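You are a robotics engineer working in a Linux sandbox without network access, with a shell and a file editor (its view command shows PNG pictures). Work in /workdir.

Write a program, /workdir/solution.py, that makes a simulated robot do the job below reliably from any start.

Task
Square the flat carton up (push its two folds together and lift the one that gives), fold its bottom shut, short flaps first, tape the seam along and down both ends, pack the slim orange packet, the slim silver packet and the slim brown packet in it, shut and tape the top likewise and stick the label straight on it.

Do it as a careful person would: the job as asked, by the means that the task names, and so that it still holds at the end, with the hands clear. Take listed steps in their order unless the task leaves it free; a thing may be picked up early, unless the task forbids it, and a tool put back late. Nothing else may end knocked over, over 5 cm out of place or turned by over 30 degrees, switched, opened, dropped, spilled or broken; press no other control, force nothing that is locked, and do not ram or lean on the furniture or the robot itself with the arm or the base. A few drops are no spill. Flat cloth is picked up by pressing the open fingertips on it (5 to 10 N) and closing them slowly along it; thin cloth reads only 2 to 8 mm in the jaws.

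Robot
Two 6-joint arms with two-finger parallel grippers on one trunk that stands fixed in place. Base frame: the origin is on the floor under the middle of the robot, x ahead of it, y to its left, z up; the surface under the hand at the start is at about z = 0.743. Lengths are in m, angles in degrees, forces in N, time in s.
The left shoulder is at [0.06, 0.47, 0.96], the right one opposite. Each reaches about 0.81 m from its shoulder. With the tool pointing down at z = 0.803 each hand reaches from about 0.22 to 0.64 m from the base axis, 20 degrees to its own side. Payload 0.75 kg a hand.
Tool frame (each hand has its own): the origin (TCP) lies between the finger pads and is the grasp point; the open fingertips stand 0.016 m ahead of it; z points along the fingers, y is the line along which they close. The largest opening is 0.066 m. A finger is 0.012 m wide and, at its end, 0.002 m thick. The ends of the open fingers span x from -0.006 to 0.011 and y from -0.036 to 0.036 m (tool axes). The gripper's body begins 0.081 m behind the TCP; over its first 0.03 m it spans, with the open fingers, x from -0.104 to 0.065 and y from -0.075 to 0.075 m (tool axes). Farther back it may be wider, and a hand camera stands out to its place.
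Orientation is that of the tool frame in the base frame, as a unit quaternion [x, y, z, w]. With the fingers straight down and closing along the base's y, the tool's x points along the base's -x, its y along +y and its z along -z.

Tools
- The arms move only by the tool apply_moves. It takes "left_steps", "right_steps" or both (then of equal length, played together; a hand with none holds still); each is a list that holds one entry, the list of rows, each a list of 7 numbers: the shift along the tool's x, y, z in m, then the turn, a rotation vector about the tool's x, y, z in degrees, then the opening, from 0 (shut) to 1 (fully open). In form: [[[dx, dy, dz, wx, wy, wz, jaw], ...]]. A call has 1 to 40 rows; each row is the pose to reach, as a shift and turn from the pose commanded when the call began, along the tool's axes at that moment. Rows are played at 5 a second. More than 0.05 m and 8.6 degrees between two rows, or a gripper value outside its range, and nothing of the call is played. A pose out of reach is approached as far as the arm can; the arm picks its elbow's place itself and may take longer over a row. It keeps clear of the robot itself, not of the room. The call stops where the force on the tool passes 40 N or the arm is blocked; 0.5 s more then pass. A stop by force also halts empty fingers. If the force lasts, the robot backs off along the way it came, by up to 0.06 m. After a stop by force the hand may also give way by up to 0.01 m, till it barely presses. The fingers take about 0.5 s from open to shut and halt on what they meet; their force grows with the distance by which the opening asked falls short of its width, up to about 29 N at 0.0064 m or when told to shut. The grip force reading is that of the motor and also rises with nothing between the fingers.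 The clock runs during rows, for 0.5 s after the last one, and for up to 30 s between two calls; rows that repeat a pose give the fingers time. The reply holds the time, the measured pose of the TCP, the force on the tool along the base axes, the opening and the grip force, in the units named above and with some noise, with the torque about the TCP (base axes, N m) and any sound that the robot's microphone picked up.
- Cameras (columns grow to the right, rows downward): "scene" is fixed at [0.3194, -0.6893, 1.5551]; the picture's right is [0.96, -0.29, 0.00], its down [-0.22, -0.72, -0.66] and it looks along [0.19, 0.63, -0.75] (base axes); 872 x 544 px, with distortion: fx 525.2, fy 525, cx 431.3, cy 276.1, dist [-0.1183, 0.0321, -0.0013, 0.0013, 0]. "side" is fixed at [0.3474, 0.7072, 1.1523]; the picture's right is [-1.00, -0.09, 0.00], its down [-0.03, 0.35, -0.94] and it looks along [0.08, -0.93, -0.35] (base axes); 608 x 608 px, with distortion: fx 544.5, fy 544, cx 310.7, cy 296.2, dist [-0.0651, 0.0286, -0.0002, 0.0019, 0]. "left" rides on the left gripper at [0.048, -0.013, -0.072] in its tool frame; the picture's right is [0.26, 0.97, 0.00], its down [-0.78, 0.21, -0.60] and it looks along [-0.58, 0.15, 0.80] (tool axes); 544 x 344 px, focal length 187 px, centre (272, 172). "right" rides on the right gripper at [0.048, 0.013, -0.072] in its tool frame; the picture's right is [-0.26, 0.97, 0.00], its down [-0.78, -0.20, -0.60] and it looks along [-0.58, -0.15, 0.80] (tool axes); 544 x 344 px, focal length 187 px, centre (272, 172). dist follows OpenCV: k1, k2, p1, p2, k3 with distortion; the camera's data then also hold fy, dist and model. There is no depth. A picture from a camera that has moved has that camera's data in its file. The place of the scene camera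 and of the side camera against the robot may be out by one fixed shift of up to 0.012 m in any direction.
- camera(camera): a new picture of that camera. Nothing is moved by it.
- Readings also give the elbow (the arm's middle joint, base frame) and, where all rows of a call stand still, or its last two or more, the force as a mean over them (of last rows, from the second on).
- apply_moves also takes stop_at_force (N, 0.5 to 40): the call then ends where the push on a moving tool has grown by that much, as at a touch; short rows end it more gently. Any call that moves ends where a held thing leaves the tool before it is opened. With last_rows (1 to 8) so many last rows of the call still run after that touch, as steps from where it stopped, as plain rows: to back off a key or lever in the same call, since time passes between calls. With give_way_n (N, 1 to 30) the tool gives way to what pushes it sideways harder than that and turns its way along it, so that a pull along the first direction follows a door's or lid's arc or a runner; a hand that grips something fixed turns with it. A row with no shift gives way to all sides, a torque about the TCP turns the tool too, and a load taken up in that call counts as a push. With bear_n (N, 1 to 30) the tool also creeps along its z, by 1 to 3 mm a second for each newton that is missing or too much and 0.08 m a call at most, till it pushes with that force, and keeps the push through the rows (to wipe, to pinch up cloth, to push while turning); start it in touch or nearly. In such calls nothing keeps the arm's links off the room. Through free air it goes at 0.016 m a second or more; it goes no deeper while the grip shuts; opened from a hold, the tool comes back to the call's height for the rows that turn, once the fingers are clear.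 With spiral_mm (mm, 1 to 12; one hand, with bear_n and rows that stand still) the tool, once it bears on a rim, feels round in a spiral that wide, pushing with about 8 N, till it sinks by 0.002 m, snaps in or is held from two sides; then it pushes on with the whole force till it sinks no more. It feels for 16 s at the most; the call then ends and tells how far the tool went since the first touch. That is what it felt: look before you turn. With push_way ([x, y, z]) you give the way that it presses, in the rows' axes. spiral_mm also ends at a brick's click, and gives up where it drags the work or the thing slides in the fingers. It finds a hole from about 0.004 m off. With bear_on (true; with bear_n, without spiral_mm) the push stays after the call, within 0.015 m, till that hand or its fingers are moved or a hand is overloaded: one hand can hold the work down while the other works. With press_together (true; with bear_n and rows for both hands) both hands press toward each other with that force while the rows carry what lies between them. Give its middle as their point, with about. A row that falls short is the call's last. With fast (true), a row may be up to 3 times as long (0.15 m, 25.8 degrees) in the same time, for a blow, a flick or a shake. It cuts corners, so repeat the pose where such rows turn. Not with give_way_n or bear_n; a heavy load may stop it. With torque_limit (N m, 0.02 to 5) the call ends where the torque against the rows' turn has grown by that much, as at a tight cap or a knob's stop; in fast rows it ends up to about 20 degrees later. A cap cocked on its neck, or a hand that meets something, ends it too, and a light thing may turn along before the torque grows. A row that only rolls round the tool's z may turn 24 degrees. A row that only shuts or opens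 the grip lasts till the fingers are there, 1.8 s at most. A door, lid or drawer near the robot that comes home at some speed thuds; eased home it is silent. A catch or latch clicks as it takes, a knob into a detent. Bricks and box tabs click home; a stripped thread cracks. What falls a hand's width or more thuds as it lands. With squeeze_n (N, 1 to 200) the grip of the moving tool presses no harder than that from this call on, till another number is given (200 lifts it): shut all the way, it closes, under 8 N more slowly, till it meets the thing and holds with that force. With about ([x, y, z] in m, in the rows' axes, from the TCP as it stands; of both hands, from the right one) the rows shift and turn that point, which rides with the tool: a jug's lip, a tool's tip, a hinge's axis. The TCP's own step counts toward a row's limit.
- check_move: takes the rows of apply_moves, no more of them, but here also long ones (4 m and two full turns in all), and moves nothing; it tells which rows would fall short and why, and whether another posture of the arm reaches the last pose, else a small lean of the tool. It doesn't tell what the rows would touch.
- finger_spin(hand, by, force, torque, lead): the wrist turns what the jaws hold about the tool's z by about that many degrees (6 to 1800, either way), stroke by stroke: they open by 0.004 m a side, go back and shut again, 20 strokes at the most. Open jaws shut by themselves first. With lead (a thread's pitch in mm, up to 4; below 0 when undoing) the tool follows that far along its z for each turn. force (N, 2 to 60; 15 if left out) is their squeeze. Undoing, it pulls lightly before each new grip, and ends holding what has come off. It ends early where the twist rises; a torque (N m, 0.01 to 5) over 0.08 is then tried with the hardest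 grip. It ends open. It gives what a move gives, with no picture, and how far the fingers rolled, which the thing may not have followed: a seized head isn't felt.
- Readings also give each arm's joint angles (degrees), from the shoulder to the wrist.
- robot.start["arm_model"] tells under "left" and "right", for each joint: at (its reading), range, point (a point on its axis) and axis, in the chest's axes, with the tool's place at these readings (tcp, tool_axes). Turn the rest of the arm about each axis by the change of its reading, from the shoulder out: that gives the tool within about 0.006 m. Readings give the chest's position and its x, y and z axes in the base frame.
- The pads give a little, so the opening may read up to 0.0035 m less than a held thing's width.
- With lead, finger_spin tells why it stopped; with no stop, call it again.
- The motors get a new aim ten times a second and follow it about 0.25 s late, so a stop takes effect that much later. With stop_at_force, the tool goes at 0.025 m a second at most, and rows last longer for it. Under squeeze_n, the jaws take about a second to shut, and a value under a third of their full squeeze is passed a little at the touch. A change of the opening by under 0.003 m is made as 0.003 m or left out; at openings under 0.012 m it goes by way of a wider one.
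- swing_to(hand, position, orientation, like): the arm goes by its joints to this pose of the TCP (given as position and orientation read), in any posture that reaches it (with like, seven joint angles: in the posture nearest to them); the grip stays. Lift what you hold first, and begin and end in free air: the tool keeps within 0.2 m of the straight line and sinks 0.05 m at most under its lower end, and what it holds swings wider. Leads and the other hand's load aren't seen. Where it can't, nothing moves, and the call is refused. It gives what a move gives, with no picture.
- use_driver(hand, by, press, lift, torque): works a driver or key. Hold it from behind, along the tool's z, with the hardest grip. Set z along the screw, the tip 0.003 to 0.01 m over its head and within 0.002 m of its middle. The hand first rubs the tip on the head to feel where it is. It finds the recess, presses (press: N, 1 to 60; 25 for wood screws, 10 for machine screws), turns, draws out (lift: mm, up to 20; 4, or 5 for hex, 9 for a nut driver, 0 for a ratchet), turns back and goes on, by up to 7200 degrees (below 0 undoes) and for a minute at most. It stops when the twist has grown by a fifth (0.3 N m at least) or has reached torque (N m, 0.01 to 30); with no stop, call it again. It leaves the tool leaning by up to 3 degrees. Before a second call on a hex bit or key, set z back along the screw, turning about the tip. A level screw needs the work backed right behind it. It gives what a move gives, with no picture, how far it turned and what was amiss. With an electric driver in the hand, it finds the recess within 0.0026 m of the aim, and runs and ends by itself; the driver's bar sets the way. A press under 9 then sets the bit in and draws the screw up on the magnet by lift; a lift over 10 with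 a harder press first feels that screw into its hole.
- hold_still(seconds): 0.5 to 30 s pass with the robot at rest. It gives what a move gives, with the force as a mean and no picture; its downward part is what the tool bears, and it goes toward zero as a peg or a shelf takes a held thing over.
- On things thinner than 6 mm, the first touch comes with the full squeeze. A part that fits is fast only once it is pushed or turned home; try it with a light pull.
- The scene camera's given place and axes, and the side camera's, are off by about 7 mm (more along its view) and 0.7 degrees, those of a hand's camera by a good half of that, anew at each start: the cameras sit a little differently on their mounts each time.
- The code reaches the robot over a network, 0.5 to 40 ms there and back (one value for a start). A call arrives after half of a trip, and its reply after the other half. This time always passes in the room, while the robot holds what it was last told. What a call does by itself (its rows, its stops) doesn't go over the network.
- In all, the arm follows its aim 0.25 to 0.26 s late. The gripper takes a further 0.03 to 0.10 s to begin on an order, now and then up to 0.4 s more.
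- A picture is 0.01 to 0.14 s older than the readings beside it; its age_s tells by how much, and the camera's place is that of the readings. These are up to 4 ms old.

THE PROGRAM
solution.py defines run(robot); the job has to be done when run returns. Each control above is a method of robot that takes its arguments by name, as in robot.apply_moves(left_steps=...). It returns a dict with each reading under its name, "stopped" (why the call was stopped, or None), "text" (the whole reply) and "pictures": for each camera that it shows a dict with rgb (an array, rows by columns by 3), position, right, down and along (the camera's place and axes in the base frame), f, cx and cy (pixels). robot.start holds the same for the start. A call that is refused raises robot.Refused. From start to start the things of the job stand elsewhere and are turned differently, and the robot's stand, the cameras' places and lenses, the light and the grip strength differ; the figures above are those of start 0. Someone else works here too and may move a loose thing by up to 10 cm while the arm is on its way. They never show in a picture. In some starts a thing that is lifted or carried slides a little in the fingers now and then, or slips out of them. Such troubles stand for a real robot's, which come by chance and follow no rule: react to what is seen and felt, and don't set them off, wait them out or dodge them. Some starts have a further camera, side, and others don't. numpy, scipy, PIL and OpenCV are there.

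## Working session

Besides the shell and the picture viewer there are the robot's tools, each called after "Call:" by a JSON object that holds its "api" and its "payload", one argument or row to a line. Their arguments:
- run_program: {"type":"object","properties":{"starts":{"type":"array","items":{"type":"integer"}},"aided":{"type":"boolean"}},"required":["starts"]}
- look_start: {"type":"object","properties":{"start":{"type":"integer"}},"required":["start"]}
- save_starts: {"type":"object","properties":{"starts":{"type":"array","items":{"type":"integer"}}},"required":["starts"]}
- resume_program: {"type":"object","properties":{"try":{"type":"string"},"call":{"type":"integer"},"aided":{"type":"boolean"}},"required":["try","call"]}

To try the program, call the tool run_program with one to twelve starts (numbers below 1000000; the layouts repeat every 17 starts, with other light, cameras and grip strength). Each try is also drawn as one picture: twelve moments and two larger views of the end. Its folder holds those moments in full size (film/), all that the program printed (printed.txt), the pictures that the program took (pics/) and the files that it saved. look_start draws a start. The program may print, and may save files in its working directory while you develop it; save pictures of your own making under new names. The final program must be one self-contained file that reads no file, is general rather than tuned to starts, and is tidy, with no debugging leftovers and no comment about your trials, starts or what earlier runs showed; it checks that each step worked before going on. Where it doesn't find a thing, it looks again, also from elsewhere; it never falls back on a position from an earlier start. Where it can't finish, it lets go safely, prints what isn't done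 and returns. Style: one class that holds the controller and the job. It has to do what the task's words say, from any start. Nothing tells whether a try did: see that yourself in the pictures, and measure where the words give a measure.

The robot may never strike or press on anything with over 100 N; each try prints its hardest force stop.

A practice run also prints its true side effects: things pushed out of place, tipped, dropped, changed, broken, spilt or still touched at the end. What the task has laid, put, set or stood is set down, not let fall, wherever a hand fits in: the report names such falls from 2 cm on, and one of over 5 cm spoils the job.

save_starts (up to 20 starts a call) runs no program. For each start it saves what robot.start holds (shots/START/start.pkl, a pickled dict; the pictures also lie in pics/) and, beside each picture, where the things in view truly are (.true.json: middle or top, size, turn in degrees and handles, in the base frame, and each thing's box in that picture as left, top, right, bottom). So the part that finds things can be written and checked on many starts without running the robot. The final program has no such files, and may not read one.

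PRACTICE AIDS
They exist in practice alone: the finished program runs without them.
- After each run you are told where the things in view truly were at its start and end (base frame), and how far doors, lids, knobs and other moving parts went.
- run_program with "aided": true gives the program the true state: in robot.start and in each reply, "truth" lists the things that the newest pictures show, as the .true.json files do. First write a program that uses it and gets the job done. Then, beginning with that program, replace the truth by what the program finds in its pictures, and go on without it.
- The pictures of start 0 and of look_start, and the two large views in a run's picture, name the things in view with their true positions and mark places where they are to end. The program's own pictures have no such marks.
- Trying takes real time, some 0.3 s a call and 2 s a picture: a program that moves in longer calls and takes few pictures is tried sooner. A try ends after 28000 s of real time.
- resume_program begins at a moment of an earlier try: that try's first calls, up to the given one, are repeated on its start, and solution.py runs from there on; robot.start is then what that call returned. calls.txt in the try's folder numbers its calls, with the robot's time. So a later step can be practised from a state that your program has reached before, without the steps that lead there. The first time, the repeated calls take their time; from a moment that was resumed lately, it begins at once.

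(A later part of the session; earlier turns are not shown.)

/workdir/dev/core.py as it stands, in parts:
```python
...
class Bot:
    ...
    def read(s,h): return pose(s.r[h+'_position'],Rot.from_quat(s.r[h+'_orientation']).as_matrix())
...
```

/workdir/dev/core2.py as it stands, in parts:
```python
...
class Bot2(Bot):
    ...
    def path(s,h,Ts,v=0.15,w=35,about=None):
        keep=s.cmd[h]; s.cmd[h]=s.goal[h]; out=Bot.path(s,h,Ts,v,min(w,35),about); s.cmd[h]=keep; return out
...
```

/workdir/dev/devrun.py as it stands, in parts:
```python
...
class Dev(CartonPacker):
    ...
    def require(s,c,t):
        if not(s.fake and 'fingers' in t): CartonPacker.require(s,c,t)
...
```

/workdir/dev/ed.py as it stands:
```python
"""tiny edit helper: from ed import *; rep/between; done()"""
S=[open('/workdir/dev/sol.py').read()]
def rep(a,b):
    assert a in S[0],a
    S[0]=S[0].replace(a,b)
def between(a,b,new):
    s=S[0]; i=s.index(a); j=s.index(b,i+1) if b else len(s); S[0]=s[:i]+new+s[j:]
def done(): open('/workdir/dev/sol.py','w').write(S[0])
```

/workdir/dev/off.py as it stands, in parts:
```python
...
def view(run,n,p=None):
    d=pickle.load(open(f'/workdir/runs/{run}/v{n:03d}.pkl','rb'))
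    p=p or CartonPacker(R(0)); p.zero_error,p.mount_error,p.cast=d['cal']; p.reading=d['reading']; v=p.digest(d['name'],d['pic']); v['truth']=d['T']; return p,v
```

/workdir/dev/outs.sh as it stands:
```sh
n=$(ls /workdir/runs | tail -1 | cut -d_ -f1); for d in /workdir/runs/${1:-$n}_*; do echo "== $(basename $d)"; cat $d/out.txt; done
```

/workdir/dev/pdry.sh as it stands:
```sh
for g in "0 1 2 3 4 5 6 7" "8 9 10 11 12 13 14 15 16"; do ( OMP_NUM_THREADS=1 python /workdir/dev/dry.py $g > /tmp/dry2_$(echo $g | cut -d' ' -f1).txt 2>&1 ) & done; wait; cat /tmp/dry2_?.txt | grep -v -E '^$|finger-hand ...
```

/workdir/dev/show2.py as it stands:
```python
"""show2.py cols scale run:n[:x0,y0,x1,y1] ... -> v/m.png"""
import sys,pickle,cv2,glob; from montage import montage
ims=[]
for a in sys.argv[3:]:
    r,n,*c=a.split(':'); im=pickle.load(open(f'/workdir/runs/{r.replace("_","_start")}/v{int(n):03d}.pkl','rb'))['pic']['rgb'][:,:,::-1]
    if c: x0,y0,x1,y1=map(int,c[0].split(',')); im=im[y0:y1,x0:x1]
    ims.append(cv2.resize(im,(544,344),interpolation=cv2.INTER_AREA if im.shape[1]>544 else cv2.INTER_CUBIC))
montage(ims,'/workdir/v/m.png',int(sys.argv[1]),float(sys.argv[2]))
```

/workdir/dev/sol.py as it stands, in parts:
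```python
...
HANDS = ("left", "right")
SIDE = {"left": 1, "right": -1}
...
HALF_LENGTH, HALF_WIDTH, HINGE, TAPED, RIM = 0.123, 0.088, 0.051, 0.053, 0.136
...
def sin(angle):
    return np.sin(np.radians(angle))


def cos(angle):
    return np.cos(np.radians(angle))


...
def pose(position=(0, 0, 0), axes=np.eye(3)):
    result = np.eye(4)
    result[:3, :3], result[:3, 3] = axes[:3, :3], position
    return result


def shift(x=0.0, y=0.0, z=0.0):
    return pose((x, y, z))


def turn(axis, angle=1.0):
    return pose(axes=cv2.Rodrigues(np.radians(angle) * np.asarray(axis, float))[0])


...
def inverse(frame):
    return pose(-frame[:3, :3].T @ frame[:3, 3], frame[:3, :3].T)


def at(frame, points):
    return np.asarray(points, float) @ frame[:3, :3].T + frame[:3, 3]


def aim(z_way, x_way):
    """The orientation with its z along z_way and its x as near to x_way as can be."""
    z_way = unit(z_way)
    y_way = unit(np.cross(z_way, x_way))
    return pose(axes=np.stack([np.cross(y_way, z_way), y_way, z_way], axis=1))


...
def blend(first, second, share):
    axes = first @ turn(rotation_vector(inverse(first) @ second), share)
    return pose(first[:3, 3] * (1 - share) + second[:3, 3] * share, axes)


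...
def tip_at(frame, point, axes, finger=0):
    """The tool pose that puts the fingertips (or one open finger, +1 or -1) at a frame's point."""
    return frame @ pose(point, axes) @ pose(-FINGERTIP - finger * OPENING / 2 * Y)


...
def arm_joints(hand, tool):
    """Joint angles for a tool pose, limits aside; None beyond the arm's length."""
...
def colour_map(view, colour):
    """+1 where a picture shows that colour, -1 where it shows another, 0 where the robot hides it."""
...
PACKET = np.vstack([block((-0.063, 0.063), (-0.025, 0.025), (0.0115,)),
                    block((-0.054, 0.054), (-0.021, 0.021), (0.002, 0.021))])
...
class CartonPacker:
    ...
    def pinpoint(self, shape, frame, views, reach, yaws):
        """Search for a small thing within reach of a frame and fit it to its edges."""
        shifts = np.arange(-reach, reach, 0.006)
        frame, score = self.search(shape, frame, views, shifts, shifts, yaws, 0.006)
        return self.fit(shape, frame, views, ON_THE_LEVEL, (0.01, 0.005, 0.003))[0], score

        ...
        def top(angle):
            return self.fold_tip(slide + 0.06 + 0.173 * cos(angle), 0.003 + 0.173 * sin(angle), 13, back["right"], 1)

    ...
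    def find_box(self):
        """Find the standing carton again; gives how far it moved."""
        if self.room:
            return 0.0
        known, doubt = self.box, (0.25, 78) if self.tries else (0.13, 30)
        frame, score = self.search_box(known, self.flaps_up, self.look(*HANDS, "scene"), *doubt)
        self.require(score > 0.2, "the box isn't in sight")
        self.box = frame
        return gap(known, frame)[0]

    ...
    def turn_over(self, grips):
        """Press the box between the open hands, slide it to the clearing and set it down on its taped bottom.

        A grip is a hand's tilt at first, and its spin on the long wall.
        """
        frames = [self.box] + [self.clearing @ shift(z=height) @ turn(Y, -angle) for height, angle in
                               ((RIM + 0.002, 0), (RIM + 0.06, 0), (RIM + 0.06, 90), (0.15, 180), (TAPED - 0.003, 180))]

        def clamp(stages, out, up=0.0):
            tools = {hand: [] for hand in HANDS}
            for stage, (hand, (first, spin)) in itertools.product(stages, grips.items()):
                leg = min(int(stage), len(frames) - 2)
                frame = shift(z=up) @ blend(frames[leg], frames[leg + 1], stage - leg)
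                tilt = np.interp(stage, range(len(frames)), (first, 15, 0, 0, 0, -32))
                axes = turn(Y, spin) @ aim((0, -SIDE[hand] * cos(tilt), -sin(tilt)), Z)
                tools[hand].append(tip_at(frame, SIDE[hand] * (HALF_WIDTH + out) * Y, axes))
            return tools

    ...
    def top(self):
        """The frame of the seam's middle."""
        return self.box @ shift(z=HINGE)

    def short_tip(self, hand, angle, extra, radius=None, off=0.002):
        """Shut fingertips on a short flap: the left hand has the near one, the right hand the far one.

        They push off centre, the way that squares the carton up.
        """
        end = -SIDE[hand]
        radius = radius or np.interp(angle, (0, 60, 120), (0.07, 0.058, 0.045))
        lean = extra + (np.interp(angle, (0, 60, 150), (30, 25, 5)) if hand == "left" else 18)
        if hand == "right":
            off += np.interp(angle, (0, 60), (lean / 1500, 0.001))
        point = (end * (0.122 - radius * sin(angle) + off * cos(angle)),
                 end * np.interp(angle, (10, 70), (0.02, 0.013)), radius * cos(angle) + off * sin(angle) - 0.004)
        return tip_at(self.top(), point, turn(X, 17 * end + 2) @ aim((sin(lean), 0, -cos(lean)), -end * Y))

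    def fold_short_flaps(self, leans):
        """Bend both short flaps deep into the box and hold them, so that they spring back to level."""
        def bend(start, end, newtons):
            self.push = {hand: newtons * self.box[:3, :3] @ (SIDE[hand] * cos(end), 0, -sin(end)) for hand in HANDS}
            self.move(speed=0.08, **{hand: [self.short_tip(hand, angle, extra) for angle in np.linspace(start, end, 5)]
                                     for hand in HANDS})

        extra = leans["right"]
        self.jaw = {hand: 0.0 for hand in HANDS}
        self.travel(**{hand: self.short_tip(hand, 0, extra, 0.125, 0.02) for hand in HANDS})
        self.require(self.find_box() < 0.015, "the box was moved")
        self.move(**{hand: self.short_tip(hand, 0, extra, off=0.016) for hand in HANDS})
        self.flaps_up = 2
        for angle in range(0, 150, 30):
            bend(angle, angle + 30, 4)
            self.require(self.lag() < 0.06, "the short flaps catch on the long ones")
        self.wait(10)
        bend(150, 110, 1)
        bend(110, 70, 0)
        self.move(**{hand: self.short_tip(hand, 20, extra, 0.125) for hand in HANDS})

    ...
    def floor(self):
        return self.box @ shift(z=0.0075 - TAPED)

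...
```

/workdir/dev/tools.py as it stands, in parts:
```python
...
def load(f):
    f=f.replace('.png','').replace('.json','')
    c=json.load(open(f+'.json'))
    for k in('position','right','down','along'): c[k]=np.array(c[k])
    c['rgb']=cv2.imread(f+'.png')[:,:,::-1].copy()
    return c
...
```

Call:
{"api": "resume_program", "payload": {
  "try": "056_start0",
  "call": 133,
  "aided": true
}}

```text
start 0: the program ran to its end; ended at 244 s after 28 calls; force stops 0; side effects: parcel left bottom is still touched; parcel right bottom is still touched; picture: runs/058_start0/film.png
truly, at the start (base frame, m): flat carton middle [0.492, -0.134, 0.744], turned -95.0 degrees; slim orange packet middle [0.389, 0.081, 0.754], turned -105.0 degrees; flat carton inside top [0.447, -0.13, 0.831], turned -95.0 degrees; slim silver packet middle [0.479, 0.113, 0.754], turned -95.0 degrees; slim brown packet middle [0.564, 0.106, 0.754], turned -97.0 degrees; label middle [0.655, 0.112, 0.818], turned -95.0 degrees; flat carton left bottom flap middle [0.405, -0.091, 0.751], turned to 0.0 degrees (shut 90.0, open 0.0); flat carton front bottom flap middle [0.398, -0.125, 0.744], turned to 0.0 degrees (shut 90.0, open 0.0); flat carton back bottom flap middle [0.383, -0.295, 0.754], turned to 0.0 degrees (shut 90.0, open 0.0); flat carton left wall middle [0.495, -0.099, 0.751], turned to 2.0 degrees (shut 90.0, open 0.0); flat carton right bottom flap middle [0.383, -0.33, 0.747], turned to -0.0 degrees (shut 90.0, open 0.0); flat carton back wall middle [0.476, -0.303, 0.754], turned to 178.0 degrees (shut 90.0, open 0.0); flat carton left top flap middle [0.584, -0.107, 0.751], turned to 0.0 degrees (shut 90.0, open 0.0); flat carton right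 wall middle [0.473, -0.338, 0.747], turned to 2.0 degrees (shut 90.0, open 0.0); flat carton front top flap middle [0.585, -0.142, 0.744], turned to 0.0 degrees (shut 90.0, open 0.0); flat carton back top flap middle [0.57, -0.312, 0.754], turned to 0.0 degrees (shut 90.0, open 0.0)
truly, at the end (base frame, m): flat carton middle [0.462, -0.019, 0.879], turned 158.0 degrees; slim orange packet middle [0.397, 0.098, 0.754], turned -110.0 degrees; flat carton inside top [0.429, -0.1, 0.924], turned 158.0 degrees; slim silver packet middle [0.479, 0.113, 0.754], turned -95.0 degrees; slim brown packet middle [0.564, 0.106, 0.754], turned -97.0 degrees; label middle [0.655, 0.112, 0.818], turned -95.0 degrees; flat carton right bottom flap middle [0.339, -0.064, 0.958], turned to 41.7 degrees (shut 90.0, open 0.0); flat carton left bottom flap middle [0.503, -0.128, 0.944], turned to 66.0 degrees (shut 90.0, open 0.0); flat carton front bottom flap middle [0.462, -0.019, 0.973], turned to -0.6 degrees (shut 90.0, open 0.0); flat carton right wall middle [0.313, -0.052, 0.879], turned to 87.3 degrees (shut 90.0, open 0.0); flat carton left wall middle [0.538, -0.145, 0.879], turned to 87.3 degrees (shut 90.0, open 0.0); flat carton back bottom flap middle [0.389, -0.177, 0.973], turned to -0.0 degrees (shut 90.0, open 0.0); flat carton back wall middle [0.389, -0.177, 0.879], turned to 92.7 degrees (shut 90.0, open 0.0); flat carton right top flap middle [0.313, -0.052, 0.789], turned to -0.0 degrees (shut 90.0, open 0.0); flat carton left top flap middle [0.538, -0.145, 0.789], turned to 0.0 degrees (shut 90.0, open 0.0); flat carton front top flap middle [0.462, -0.02, 0.785], turned to 0.8 degrees (shut 90.0, open 0.0)
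truly, parts that move: flat carton left bottom flap turns from 90 (shut) to 0 (open) degrees: 0 at the start, 0 to 66 on the way, 66 at the end; flat carton front bottom flap turns from 90 (shut) to 0 (open) degrees: 0 at the start, -0.6 to 1.2 on the way, -0.6 at the end; flat carton back bottom flap turns from 90 (shut) to 0 (open) degrees: 0 at the start, 0 to 0 on the way, -0 at the end; flat carton left wall turns from 90 (shut) to 0 (open) degrees: 2 at the start, 2 to 88.3 on the way, 87.3 at the end; flat carton right bottom flap turns from 90 (shut) to 0 (open) degrees: -0 at the start, -0 to 41.7 on the way, 41.7 at the end; flat carton back wall turns from 90 (shut) to 0 (open) degrees: 178 at the start, 91.7 to 178 on the way, 92.7 at the end; flat carton left top flap turns from 90 (shut) to 0 (open) degrees: 0 at the start, 0 to 0 on the way, 0 at the end; flat carton right wall turns from 90 (shut) to 0 (open) degrees: 2 at the start, 2 to 88.3 on the way, 87.3 at the end
```

```bash
cd /workdir/dev; sh outs.sh | cut -c1-150; ./L 058_0 7 40 170; ls ../runs/058_start0/
```

```text
== 058_start0
  box 138 moved 0 err -1,-0 -1.0 score 0.71 at 0.423,-0.082 -26
143 0 c 0.451,-0.002,0.879 y156 t90 w88 b5,4,1,-0 t0,-0,1,0
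146 10 c 0.450,-0.004,0.879 y156 t90 w88 b13,12,1,-0 t0,-0,1,1
149 20 c 0.450,-0.006,0.879 y156 t90 w88 b22,18,1,-0 t0,-0,1,2
152 30 c 0.456,-0.012,0.879 y157 t90 w88 b35,21,1,-0 t0,-0,1,2
155 40 c 0.462,-0.019,0.879 y158 t90 w87 b47,21,1,-0 t0,-0,1,2
158 50 c 0.462,-0.020,0.879 y158 t90 w87 b56,29,-0,-0 t0,-0,0,3
161 60 c 0.462,-0.019,0.879 y158 t90 w87 b66,42,-1,-0 t0,-0,1,2
calls.txt
exp_used.py
film
film.png
log.txt
out.txt
pics
printed.txt
sol_used.py
solution.py
v136.pkl
v137.pkl
v138.pkl
v142.pkl
v143.pkl
v145.pkl
v146.pkl
v148.pkl
v149.pkl
v151.pkl
v152.pkl
v154.pkl
v155.pkl
v157.pkl
v158.pkl
v160.pkl
v161.pkl
```

```bash
cd /workdir/dev; ./L 058_0 139 170 170; python show2.py 4 1.3 058_0:148:250,150,520,400 058_0:151:250,150,520,400 058_0:154:250,150,520,400 058_0:160:250,150,520,400 058_0:149:260,100,530,350 058_0:152:260,100,530,350 058_0:155:260,100,530,350 058_0:161:260,100,530,350
```

```text
139  travel | l e -1,-1,-1 F -0,4,-2 w0 | r e -2,-2,0 F -4,-4,-2 w0 | c 0.453,-0.005,0.879 y155 t90 w88 b0,-0,1,-0 t0,-0,1,0
140  move | l e -2,-2,1 F 0,-1,2 w0 | r e 2,-1,1 F 5,4,1 w0 | c 0.453,-0.005,0.879 y155 t90 w88 b0,-0,1,-0 t0,-0,1,0
141  move | l e 3,1,-0 F -2,4,-1 w0 | r e -1,5,-1 F 5,2,2 w0 | c 0.451,-0.002,0.879 y156 t90 w88 b5,4,1,-0 t0,-0,1,0
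142  look side
144  move | l e -1,1,-1 F -5,6,0 w0 | r e -0,3,-2 F 7,3,2 w0 | c 0.450,-0.004,0.879 y156 t90 w88 b13,12,1,-0 t0,-0,1,1
145  look side
147  move | l e -5,-1,1 F -5,6,1 w0 | r e 1,1,-3 F 6,3,2 w0 | c 0.450,-0.006,0.879 y156 t90 w88 b22,18,1,-0 t0,-0,1,2
148  look side
150  move | l e -6,-1,-2 F -6,6,1 w0 | r e 1,-0,-5 F 7,2,3 w0 | c 0.456,-0.012,0.879 y157 t90 w88 b35,21,1,-0 t0,-0,1,2
151  look side
153  move | l e -9,-2,-4 F -6,7,2 w0 | r e 4,-4,-5 F 8,2,1 w0 | c 0.462,-0.019,0.879 y158 t90 w87 b47,21,1,-0 t0,-0,1,2
154  look side
156  move | l e -10,-5,0 F -6,5,4 w0 | r e 6,-5,-3 F 7,2,4 w0 | c 0.462,-0.020,0.879 y158 t90 w87 b55,29,-0,-0 t0,-0,0,3
157  look side
159  move | l e -9,-6,4 F -5,3,6 w0 | r e 3,-4,-0 F 5,2,4 w0 | c 0.462,-0.020,0.879 y158 t90 w87 b66,41,-1,-0 t0,-0,1,2
160  look side
```

View /workdir/v/m.png

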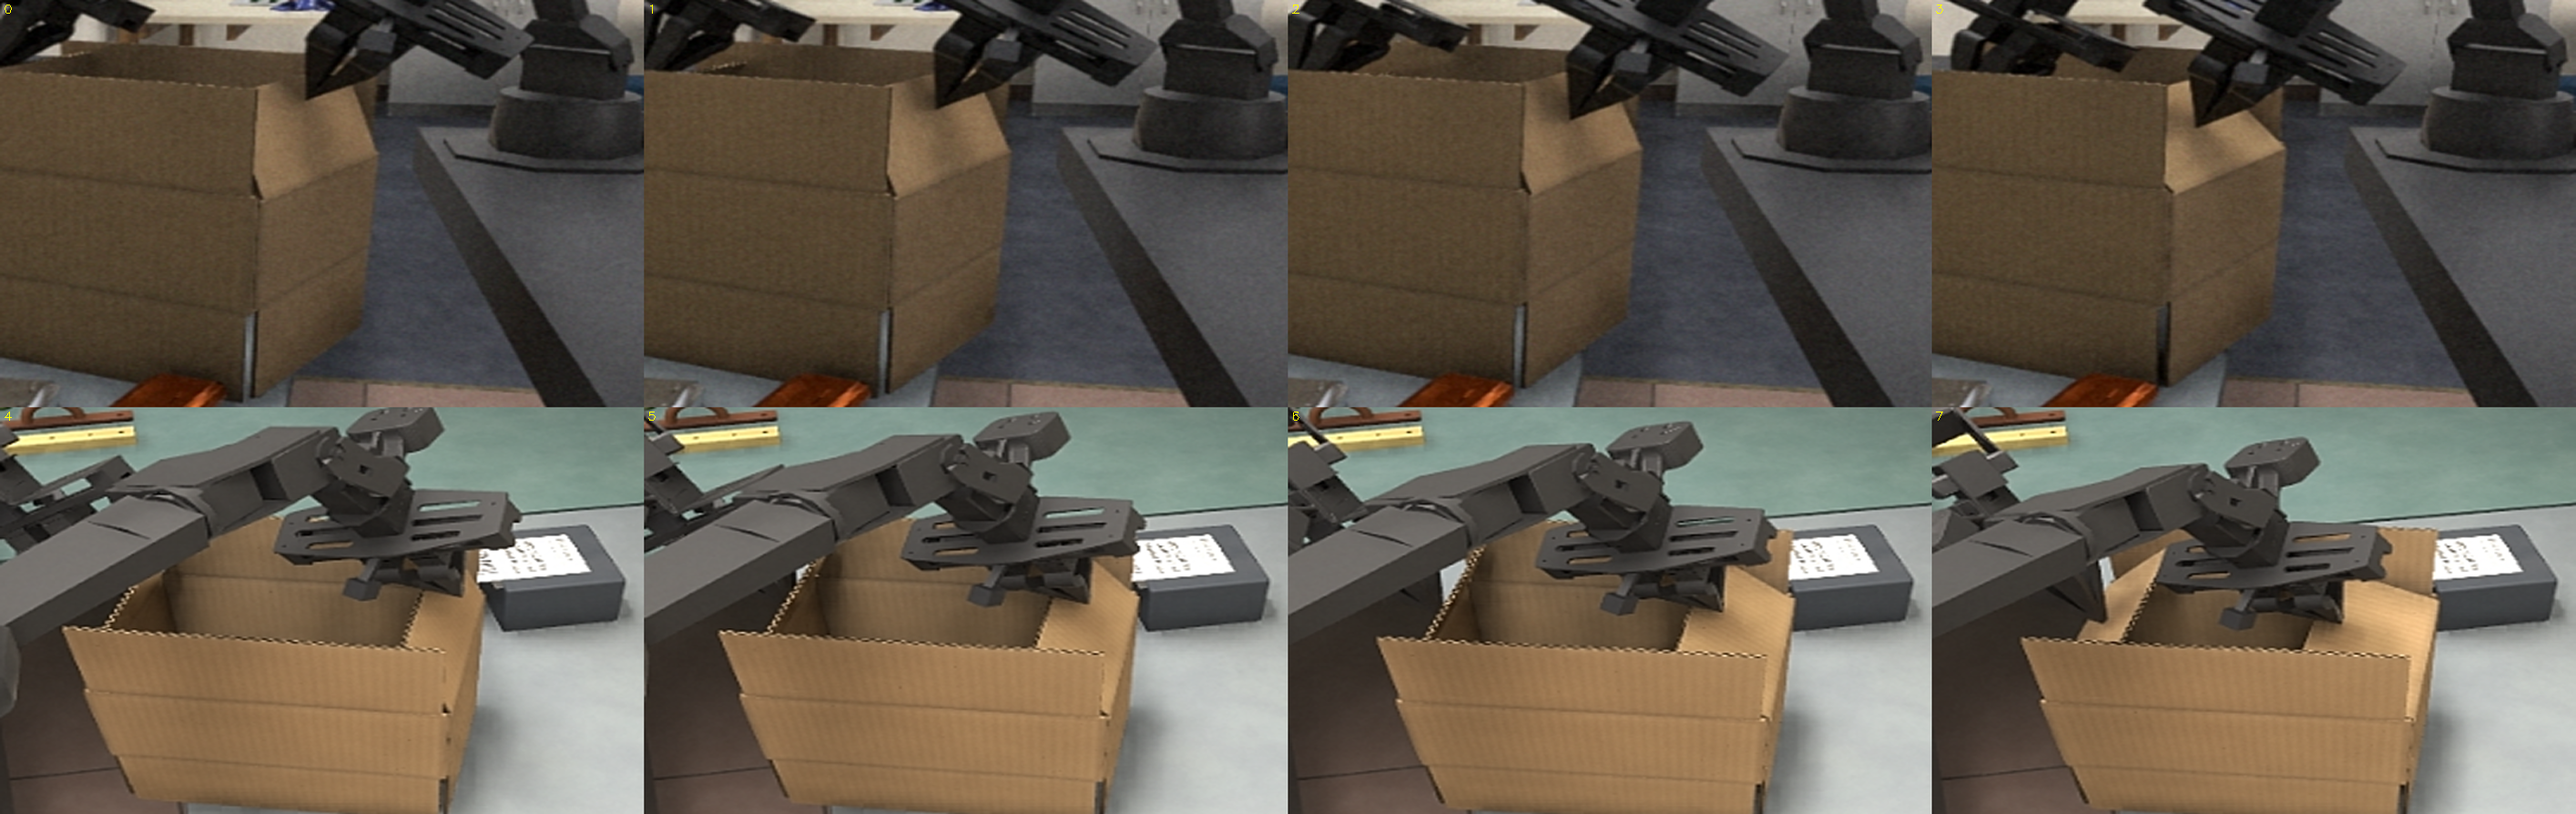

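```bash
cd /workdir/dev; ./L 056_11 262 275 230; grep -A3 "> turn_over" ../runs/056_start11/out.txt | head -12; grep -E "^ *27[12]\b" ../runs/056_start11/calls.txt | cut -c1-300
```

```text
262 turn_over:914 travel | l e 1,1,1 F -6,3,-1 w66 | r e 0,-2,-5 F 1,0,1 w66 | c 0.448,-0.006,0.867 y153 t90 w90 b93,92,90,90 t0,-0,0,2
266 turn_over:916 move | l e -0,1,2 F 1,-1,1 w66 | r e 1,-1,-0 F -1,-0,2 w66 | c 0.448,-0.006,0.867 y153 t90 w90 b93,92,90,90 t0,-0,0,2
267 turn_over:917 move | l e 6,5,2 F -3,6,1 w66 | r e 0,-3,-3 F -4,-4,-0 w66 | c 0.450,-0.005,0.867 y151 t90 w90 b93,92,90,90 t0,-0,0,1
268 turn_over:920 move | l e 8,5,1 F -0,13,-0 w66 | r e 0,-1,-5 F -6,-11,0 w66 | c 0.450,-0.004,0.867 y151 t90 w90 b93,92,90,90 t0,-0,0,1
269 turn_over:920 move | l e 8,5,2 F 2,8,-0 w66 | r e -2,0,-3 F -5,-8,1 w66 | c 0.395,-0.079,0.868 y170 t90 w90 b93,92,90,90 t0,-0,0,1
270 turn_over:920 move | l e 5,4,-3 F 5,3,-2 w66 | r e -1,1,-0 F 1,-5,-3 w66 | c 0.392,-0.079,0.922 y170 t88 w90 b93,92,90,90 t0,-0,0,1
271 turn_over:920 move | l e 6,2,4 F 2,6,2 w66 | r e -0,-0,3 F -2,-6,-1 w66 | c 0.429,-0.086,0.904 y170 t90 w90 b92,92,90,90 t0,-0,2,1
272 turn_over:920 move | l e 7,3,7 F 0,0,-0 w66 | r e 13,-3,40 F 0,-0,-0 w66 | c 0.472,-0.094,0.867 y172 t90 w90 b92,92,90,90 t0,-0,1,1 stopped in row 17 (right hand): the force on the tool passed its limit at 42 N (the readings a
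273 recover:559 grip | r e 0,-0,2 F -1,0,-2 w66 | c 0.471,-0.094,0.867 y172 t90 w90 b92,92,90,90 t0,-0,1,1
274 rise:533 travel | l e -1,0,17 F 1,0,-2 w66 | r e -2,-0,5 F -0,0,-2 w66 | c 0.471,-0.094,0.867 y172 t90 w90 b92,92,90,90 t0,-0,1,1
275 stand_by:542 travel | l e 1,1,11 F 4,-1,1 w66 | r e -1,-1,7 F -0,-1,-1 w66 | c 0.471,-0.094,0.867 y172 t90 w90 b92,92,90,90 t0,-0,1,1
  > turn_over [(40, 0), (20, 0)] room 1.0 0.8
  box 265 moved 3 err -1,-2 -2.0 score 0.67 at 0.413,-0.083 -29
   >> 272 turn_over:920 move stopped in row 17 (right hand): the force on the tool passed its limit at 42 N (the readings are from after the stop); the commanded pose is now the measured one
!! 272 ['right_box:1318', 'turn_over:920', 'move:478'] c 0.472,-0.094,0.867 y172 t90 w90 b92,92,90,90 t0,-0,1,1
--
  > turn_over [(20, 0), (30, 0)] room 1.0 0.8
  box 289 moved 2 err -1,-1 -0.7 score 0.70 at 0.463,-0.179 -9
  box 304 moved 28 err -1,0 0.2 score 0.75 at 0.382,-0.163 -10
  tape 307 ...........................#..........#..........
271 442.6 s apply_moves
272 446.4 s apply_moves
```

```bash
cd /workdir/dev; for r in 056_11 056_5 056_8 056_9; do echo $r; grep "turn_over:920" ../runs/$(echo $r | sed s/_/_start/)/log.txt | tail -6| cut -c1-130; done; python - <<'E'
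import sys; sys.path.insert(0,'.')
from sol import *
np.set_printoptions(precision=0,suppress=True)
cl=pose((.41,-.17,.732),turn(Z,-10))
fr=[cl @ shift(z=height) @ turn(Y, -angle) for height, angle in ((RIM + 0.002, 0), (RIM + 0.06, 0), (RIM + 0.06, 90), (0.15, 180))]
for leg in range(3):
  for s in(0,.5,.7,1):
    F=blend(fr[leg],fr[leg+1],s); T=tip_at(F,-HALF_WIDTH*Y,aim((0,1,0),Z)); print(leg,s,arm_joints('right',T),arm_joints('left',tip_at(F,HALF_WIDTH*Y,aim((0,-1,0),Z))))
E
```

```text
056_11
292 turn_over:920 move | l e 6,3,1 F -2,12,1 w66 | r e 3,-5,-1 F -3,-10,1 w66 | c 0.472,-0.093,0.867 y172 t90 w90 b92,92,90,90 t0,
293 turn_over:920 move | l e 7,5,-4 F 6,7,-2 w66 | r e 1,1,-1 F -2,-9,1 w66 | c 0.454,-0.089,0.867 y170 t90 w90 b92,92,90,90 t0,1,
294 turn_over:920 move | l e 5,3,-3 F 6,2,-3 w66 | r e -2,1,0 F -0,-5,-2 w66 | c 0.451,-0.090,0.926 y170 t90 w90 b92,91,90,90 t0,1
295 turn_over:920 move | l e 6,3,3 F 2,8,0 w66 | r e -1,0,-2 F -1,-6,-5 w66 | c 0.423,-0.084,0.957 y-161 t89 w90 b92,91,90,90 t0,1
296 turn_over:920 move | l e -1,0,2 F -2,12,1 w66 | r e 4,-4,-1 F -3,-11,1 w66 | c 0.393,-0.083,0.881 y-11 t90 w90 b91,91,90,90 t0
297 turn_over:920 move | l e 7,4,3 F -2,14,2 w66 | r e 2,-3,2 F -3,-10,0 w66 | c 0.393,-0.080,0.783 y-10 t90 w90 b91,91,90,90 t0,1
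056_5
269 turn_over:920 move | l e 6,3,1 F 5,10,1 w66 | r e 2,-2,-2 F -7,-12,0 w66 | c 0.466,-0.004,0.880 y155 t90 w88 b92,90,90,90 t0,-
270 turn_over:920 move | l e 5,4,4 F 2,8,1 w66 | r e -2,2,-1 F -4,-7,-0 w66 | c 0.425,-0.080,0.880 y170 t90 w88 b92,90,90,90 t0,-0
271 turn_over:920 move | l e 2,2,-2 F 6,3,-3 w66 | r e -3,3,0 F -1,-6,-3 w66 | c 0.422,-0.080,0.934 y171 t88 w88 b92,90,90,90 t0,-
272 turn_over:920 move | l e 4,1,5 F 0,7,2 w66 | r e -2,3,2 F -2,-7,-3 w66 | c 0.442,-0.084,0.923 y171 t90 w88 b91,90,90,90 t0,-0,
273 turn_over:920 move | l e -0,-0,5 F -2,11,2 w66 | r e 3,-1,-0 F -1,-8,1 w66 | c 0.470,-0.092,0.892 y-11 t90 w88 b90,90,90,90 t0
274 turn_over:920 move | l e 5,3,4 F -3,12,2 w66 | r e 2,-2,1 F -3,-8,-1 w66 | c 0.457,-0.087,0.796 y-10 t90 w88 b90,90,90,90 t-0,
056_8
265 turn_over:920 move | l e 6,6,-5 F 9,8,-1 w66 | r e 2,-0,-2 F -7,-11,1 w66 | c 0.474,-0.008,0.875 y150 t88 w90 b90,90,90,90 t0,
266 turn_over:920 move | l e 10,8,-3 F 7,7,-3 w66 | r e -2,2,-1 F -4,-9,2 w66 | c 0.444,-0.063,0.875 y170 t90 w90 b90,90,90,90 t0,
267 turn_over:920 move | l e 5,4,0 F -2,12,0 w66 | r e -4,1,0 F -2,-10,-2 w66 | c 0.439,-0.065,0.937 y171 t90 w90 b90,90,90,90 t0,
268 turn_over:920 move | l e 8,4,9 F 5,6,1 w66 | r e 0,-1,-1 F -2,-9,-4 w66 | c 0.446,-0.067,0.936 y-136 t89 w90 b90,90,90,90 t0,-
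269 turn_over:920 move | l e -0,1,3 F -0,9,0 w66 | r e 6,-5,1 F -2,-10,1 w66 | c 0.448,-0.071,0.889 y-11 t89 w90 b90,90,90,90 t0,-
270 turn_over:920 move | l e 6,6,-5 F 5,6,-3 w66 | r e 3,-4,2 F -4,-9,0 w66 | c 0.453,-0.068,0.791 y-11 t89 w90 b90,90,90,90 t0,-0
056_9
338 turn_over:920 move | l e 7,4,1 F 4,10,1 w66 | r e 2,-3,-3 F -6,-10,1 w66 | c 0.480,-0.004,0.878 y152 t90 w88 b90,90,90,90 t0,0
339 turn_over:920 move | l e 7,5,1 F 3,8,1 w66 | r e -1,1,-2 F -4,-8,2 w66 | c 0.441,-0.052,0.878 y170 t90 w88 b90,90,90,90 t0,0,0
340 turn_over:920 move | l e 4,3,1 F -1,11,0 w66 | r e -3,1,-0 F -0,-8,-3 w66 | c 0.438,-0.053,0.936 y171 t89 w88 b90,90,90,90 t0,
341 turn_over:920 move | l e 5,2,7 F 5,7,0 w66 | r e -1,-0,-2 F -1,-8,-4 w66 | c 0.454,-0.057,0.932 y-169 t89 w88 b90,90,90,90 t0,
342 turn_over:920 move | l e -2,1,0 F -1,10,-0 w66 | r e 5,-3,1 F -2,-8,1 w66 | c 0.458,-0.060,0.895 y-11 t90 w88 b90,90,90,90 t0,
343 turn_over:920 move | l e 5,4,-1 F 4,6,-4 w66 | r e 2,-3,1 F -3,-9,1 w66 | c 0.459,-0.057,0.794 y-10 t89 w88 b90,90,90,90 t0,0,
0 0 [  0.  38. 129. 100.  88.  12.] [ 40.  61.  67. 110.  67.  48.]
0 0.5 [  0.  32. 131. 100.  87.  17.] [ 40.  57.  69. 109.  66.  50.]
0 0.7 [  0.  30. 131. 100.  87.  19.] [ 40.  56.  69. 108.  66.  51.]
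0 1 [  0.  26. 132.  99.  86.  22.] [ 40.  54.  70. 108.  65.  53.]
1 0 [  0.  26. 132.  99.  86.  22.] [ 40.  54.  70. 108.  65.  53.]
1 0.5 [  0.  26. 132.  99.  86. -23.] [ 40.  54.  69. 107.  65.   8.]
1 0.7 [  0.  26. 132.  99.  86. -41.] [ 40.  54.  69. 107.  65. -10.]
1 1 [  0.  26. 131.  99.  86. -67.] [ 40.  54.  69. 107.  65. -36.]
2 0 [  0.  26. 131.  99.  86. -67.] [ 40.  54.  69. 107.  65. -36.]
2 0.5 [   0.   30.  131.  100.   87. -116.] [ 40.  56.  68. 108.  66. -84.]
2 0.7 [   0.   32.  131.  100.   87. -136.] [  40.   57.   68.  109.   66. -102.]
2 1 [   0.   34.  130.  100.   87. -165.] [  40.   59.   68.  109.   66. -131.]
```

```bash
cd /workdir/dev; python - <<'E'
from ed import *
between('''        end = -SIDE[hand]
        radius = radius or np.interp(angle, (0, 60, 120)''','    def fold_short_flaps','''        end, stages = -SIDE[hand], (0, 45, 90, 120, 150)
        radii, leans, rolls = {"left": ((0.072, 0.063, 0.052, 0.045, 0.045), (30, 26, 18, 12, 5), (-15,) * 5),
                               "right": ((0.066, 0.059, 0.051, 0.045, 0.045), (-5, -5, 15, 18, 18),
                                         (30, 22, 19, 19, 19))}[hand]
        radius, lean, roll = (np.interp(angle, stages, values) for values in (radii, leans, rolls))
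        if hand == "right":
            off += np.interp(angle, (0, 30 + extra), (0.011 + extra / 2000, 0.001))
            lean += 300 * up
        point = (end * (0.122 - radius * sin(angle) + off * cos(angle)),
                 end * np.interp(angle, (10, 70), (0.02, 0.013)), radius * cos(angle) + off * sin(angle) - 0.004 + up)
        return tip_at(self.top(), point, turn(X, roll) @ turn(Y, -lean - extra) @ aim(-Z, -end * Y))

''')
rep('def short_tip(self, hand, angle, extra, radius=None, off=0.002):','def short_tip(self, hand, angle, extra, up=0.0, off=0.002):')
rep('self.short_tip(hand, 0, extra, 0.125, 0.02)','self.short_tip(hand, 0, extra, 0.05, 0.018)')
rep('self.short_tip(hand, 20, extra, 0.125)','self.short_tip(hand, 45, extra, 0.075)')
rep('''        self.flaps_up = 2
        for angle in range(0, 150, 30):''','''        for angle in range(0, 150, 30):''')
rep('''extra, 0.075) for hand in HANDS})
''','''extra, 0.075) for hand in HANDS})
        self.flaps_up = 2
''')
rep('self.require(score > 0.2, "the box isn\'t in sight")','self.require(score > 0.1, "the box isn\'t in sight")')
between('''        frames = [self.box] + [self.clearing''','        def clamp','''        frames = [self.box, self.box @ shift(z=0.014)]
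        frames += [self.clearing @ shift(z=height) @ turn(Y, -angle) for height, angle in
                   ((RIM + 0.02, 0), (RIM + 0.065, 0), (RIM + 0.065, 90), (0.15, 180), (TAPED - 0.003, 180))]

''')
rep('(first, 15, 0, 0, 0, -32)','(first, first, 15, 0, 0, 0, -32)')
rep('open hands, slide it to the clearing','open hands, carry it to the clearing')
done()
E
cat off.py | head -40; python - <<'E'
import json,numpy as np,cv2
c=json.load(open('/workdir/shots/14/pics/000_scene.json'))
R=np.array([c['right'],c['down'],c['along']]).T; K=np.array([[c['f'],0,c['cx']],[0,c['fy'],c['cy']],[0,0,1]])
for n,p,z in(('edge',(400,380),.732),('edge',(555,543),.732),('grip',(660,497),.765),('roll',(683,433),.785),('roller',(738,413),.78),('sign',(640,362),.732),('sign',(531,232),.732),('signtop',(740,245),.95)):
    d=R@np.r_[cv2.undistortPoints(np.array([[p]],float),K,np.array(c['dist']))[0,0],1]; print(n,(c['position']+d*(z-c['position'][2])/d[2]).round(3))
E
```

```text
"""offline helpers for sol.py on old (core2) pictures"""
import sys,glob,json,pickle,time; sys.path.insert(0,'/workdir/dev')
import tools; from fit_cam import flat_truth; from montage import montage
from sol import *
np.set_printoptions(precision=3,suppress=True,linewidth=200)
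class R:
    def __init__(s,n): s.start=pickle.load(open(f'/workdir/shots/{n}/start.pkl','rb'))
def truth(n):
    T={}
    for f in glob.glob(f'/workdir/shots/{n}/pics/*.true.json'):
        for t in json.load(open(f))['things']: T[t['name']]=t
    return T
def oldview(p,f):
    c=tools.load(f); p.reading={**{h+'_joint angles':np.insert(c['q'][h],2,0) for h in HANDS},**{h+'_gripper_width':c['width'][h] for h in HANDS}}
    v=p.digest(f.split('/')[-1].split('_')[1],c); v['truth']=c['truth']; return v
def draw(p,v,things,reach=.005,mask=True):
    im=v['rgb'][:,:,::-1].astype(np.uint8).copy(); e=p.eye(v)
    if mask: im[v['robot']]=im[v['robot']]//2+np.uint8([60,0,40])
    for shape,F in things:
        for c,_ in shape:
            for u in project(v,e,at(F,outline(c,at(inverse(F),e[:3,3]),.004)[0])):
                if abs(u).max()<1e4: cv2.circle(im,tuple(u.astype(int)),0,(255,0,0),-1)
        for u in edge_matches(v,e,shape,F,reach)[1] if reach>1e-4 else []: cv2.circle(im,tuple(u.astype(int)),1,(0,255,0),-1)
    return im
def view(run,n,p=None):
    d=pickle.load(open(f'/workdir/runs/{run}/v{n:03d}.pkl','rb'))
    p=p or CartonPacker(R(0)); p.zero_error,p.mount_error,p.cast=d['cal']; p.reading=d['reading']; v=p.digest(d['name'],d['pic']); v['truth']=d['T']; return p,v
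edge [0.322 0.097 0.732]
edge [ 0.593 -0.219  0.732]
grip [ 0.772 -0.152  0.765]
roll [ 0.829 -0.042  0.785]
roller [0.944 0.002 0.78 ]
sign [0.8   0.149 0.732]
sign [0.609 0.521 0.732]
signtop [0.964 0.266 0.95 ]
```

```bash
cd /workdir/dev; sh pdry.sh | cut -c1-200; grep -h "fold_short" /tmp/dry/*/out.txt; grep -E "inbox|packet (o|s|b)|label [0-9]" ../runs/056_start{5,8,9,11}/out.txt | cut -d/ -f3- | sed 's/.out.txt//' | cut -c10-120
```

```text
0 | ok | 817 | pack orange 1 [(0.03, 0, 28), (0, 0, 20)] l@1178 obst room 0.0 1.0 |rake| stick_label [20, 20] l@1256 q6 room 0.3 1.0
1 | ok | 804; 2 | ok | 816 | stick_label [25, 20] l@1261 q4 room 0.3 1.0
3 | ok | 824 |rake
4 | ok | 809; 5 | ok | 800; 6 | ok | 801 |rake
7 | ok | 830; 
open_carton r finger-gun 1289 - 4:2 6:0
open_up r finger-gun 799 - 4:2 6:2
open_carton l finger-packet 1289 - 7:1
open_up l finger-packet 799 - 7:1
square_carton l finger-packet 1295 - 7:1
8 | ok | 777; 9 | ok | 811 | pack brown 0 [(0.03, 170, 28), (0, 0, 20)] l@1180 obst room 0.2 1.0
10 | ok | 768; 11 | ok | 810 |rake
12 | ok | 812; 13 | ok | 808 | stick_label [20, 20] l@1268 obst room 0.4 1.0
14 | the work is out of reach['achieve:1366', 'seal:1313', 'perform:427'] | 285 | open_up [5, 45] r@796 q2 room 0.8 0.4 | square_up [5, 10] r@829 far room 0.6 -99.0 | take_gun [-4, -4] r@1071 far room
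15 | ok | 802; 16 | ok | 806 | stick_label [20, 20] l@1268 obst room 0.3 1.0
open_carton r finger-gun 1289 - 9:-8 13:-11
open_up r finger-gun 799 - 9:-6 13:-8
right_box l dummy-label 1322 - 13:3
label_box l rail-plate 1342 - 16:4
  > fold_short_flaps [0, 0] room 1.0 1.0
  > fold_short_flaps [0, 0] room 1.0 1.0
  > fold_short_flaps [0, 0] room 1.0 1.0
  > fold_short_flaps [0, 0] room 1.0 1.0
  > fold_short_flaps [0, 0] room 1.0 1.0
  > fold_short_flaps [0, 0] room 1.0 1.0
  > fold_short_flaps [0, 0] room 1.0 1.0
5:  label 80 err 2,-0 -0.6 score 0.68
5:  packet orange 313 err 4,2 1 score 0.26
5:  packet orange 316 err -4,2 -0 score 0.79
5:  inbox 330 o 12,7,-34
5:  packet silver 359 err 4,4 0 score 0.48
5:  packet silver 362 err 10,2 1 score 0.86
5:  inbox 378 o 14,57,-34 s -3,-6,-34
5:  packet brown 406 err -3,1 -0 score 0.55
5:  packet brown 409 err -3,1 -0 score 0.90
5:  inbox 423 o 14,58,-34 s -5,-59,-34 b 10,-1,-34
5:  label 555 err 0,-1 0.2 score 0.66
5:  label 558 err -2,-2 -0.5 score 0.81
8:  label 80 err -4,-0 -0.3 score 0.88
8:  packet orange 309 err 6,-0 0 score 0.31
8:  packet orange 312 err 4,-0 -0 score 0.90
8:  packet orange 361 err 3,-0 0 score 0.28
8:  packet orange 364 err 3,-0 1 score 0.88
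8:  inbox 381 o 4,3,-34
8:  packet silver 411 err -5,2 1 score 0.46
8:  packet silver 414 err 8,1 -0 score 0.81
8:  inbox 427 o 6,57,-34 s -11,-7,-34
8:  packet brown 455 err -6,-2 0 score 0.44
8:  packet brown 458 err -1,-0 0 score 0.94
8:  inbox 477 o 6,58,-34 s -11,-59,-34 b 34,-1,-34
8:  label 610 err -1,-1 -0.2 score 0.62
8:  label 613 err 0,4 -0.4 score 0.90
9:  label 79 err -1,0 -0.7 score 0.83
9:  packet orange 382 err -1,1 -0 score 0.27
9:  packet orange 385 err 4,-0 0 score 0.58
9:  inbox 401 o 8,4,-34
9:  packet silver 431 err -0,1 -2 score 0.41
9:  packet silver 434 err -5,1 0 score 0.80
9:  inbox 452 o 6,59,-34 s 11,-3,-34
9:  packet brown 482 err -4,0 -0 score 0.32
9:  packet brown 495 err 7,1 -0 score 0.35
9:  packet brown 498 err -4,1 -0 score 0.98
9:  inbox 515 o 8,58,-34 s 13,-59,-34 b 11,-0,-34
9:  label 648 err -0,0 -0.7 score 0.90
9:  label 651 err -1,-1 -0.8 score 0.95
11:  label 80 err -7,2 -0.1 score 0.89
11:  packet orange 336 err -5,4 0 score 0.25
11:  packet orange 339 err 1,3 1 score 0.65
11:  inbox 355 o 5,6,-34
11:  packet silver 385 err 1,-2 -0 score 0.26
11:  packet silver 388 err -4,-2 1 score 0.75
11:  inbox 405 o 7,58,-34 s 7,-5,-34
11:  packet brown 433 err -7,-5 1 score 0.52
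11:  packet brown 446 err 1,-5 1 score 0.35
11:  packet brown 449 err -3,-4 0 score 0.89
11:  inbox 465 o 6,57,-34 s 11,-59,-34 b 5,0,-34
11:  label 598 err -6,2 0.2 score 0.74
11:  label 601 err -6,2 0.1 score 0.85
```

```bash
cd /workdir/dev; cat montage.py | head -12; cat > ib.py <<'E'
from off import *
import re
ims=[]
for run in sys.argv[1:]:
    run=run.replace('_','_start'); out=open(f'/workdir/runs/{run}/out.txt').read()
    for n in map(int,re.findall(r'inbox (\d+)',out)):
        p,v=view(run,n); st=pickle.load(open(f'/workdir/runs/{run}/state_{n}.pkl','rb')); p.box=st['box']; o=[]
        for c in('orange','silver','brown'):
            F,s=p.pinpoint([(PACKET,c)],p.floor(),[v],.07,range(-8,9,8)); o+=[c[0],(at(inverse(p.box),F[:3,3])[:2]*1000).round(),'%.2f'%s]
        print(run,n,*o)
        ims.append(v['rgb'][:,:,::-1].astype(np.uint8))
    ims.append(np.dstack([(colour_map(v,c)>0)*255 for c in('silver','brown','orange')]).astype(np.uint8))
cv2.imwrite('/workdir/v/m.png',cv2.resize(np.vstack([np.hstack(ims[k:k+4]) for k in range(0,len(ims),4)]),None,fx=.75,fy=.75))
E
python ib.py 056_5 056_8 056_9 056_11
```

```text
import sys,cv2,numpy as np
def montage(files,out,cols=3,scale=1.0,labels=None):
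    ims=[cv2.imread(f) if isinstance(f,str) else f for f in files]
    h=max(i.shape[0] for i in ims);w=max(i.shape[1] for i in ims)
    rows=(len(ims)+cols-1)//cols
    M=np.zeros((rows*h,cols*w,3),np.uint8)
    for k,i in enumerate(ims):
        M[k//cols*h:k//cols*h+i.shape[0],k%cols*w:k%cols*w+i.shape[1]]=i
    M=cv2.resize(M,None,fx=scale,fy=scale,interpolation=cv2.INTER_AREA if scale<1 else cv2.INTER_CUBIC)
    for k,f in enumerate(files):
        t=labels[k] if labels else ('/'.join(f.split('/')[-3:]) if isinstance(f,str) else str(k))
        cv2.putText(M,t,(int(k%cols*w*scale)+4,int(k//cols*h*scale)+14),0,0.45,(0,255,255),1)
056_start5 330 o [16.  6.] 0.76 s [-87.  20.] -0.18 b [-88.  13.] -0.08
056_start5 378 o [18. 58.] 1.00 s [-42.  -7.] 0.12 b [-93.  33.] -0.01
056_start5 423 o [18. 59.] 1.00 s [-43. -70.] 0.11 b [14.  0.] 0.75
056_start8 381 o [17.  4.] 0.87 s [-93.  31.] -0.14 b [-59. -45.] -0.07
056_start8 427 o [20. 59.] 0.93 s [-61. -11.] 0.22 b [-82.  25.] -0.06
056_start8 477 o [18. 59.] 0.87 s [-26. -55.] 0.12 b [49. -0.] 0.89
056_start9 401 o [12.  5.] 0.93 s [-77.   0.] -0.32 b [-60. -43.] -0.05
056_start9 452 o [12. 60.] 0.91 s [-24.  -6.] 0.21 b [-92.  27.] -0.06
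056_start9 515 o [11. 61.] 0.90 s [-23. -60.] 0.23 b [15.  3.] 0.70
056_start11 355 o [14.  6.] 0.93 s [-90.  26.] -0.29 b [  0. -42.] -0.11
056_start11 405 o [16. 58.] 0.92 s [-56.  -5.] 0.21 b [-88.  24.] -0.06
056_start11 465 o [15. 62.] 0.81 s [-25. -51.] 0.19 b [14.  3.] 0.94
```

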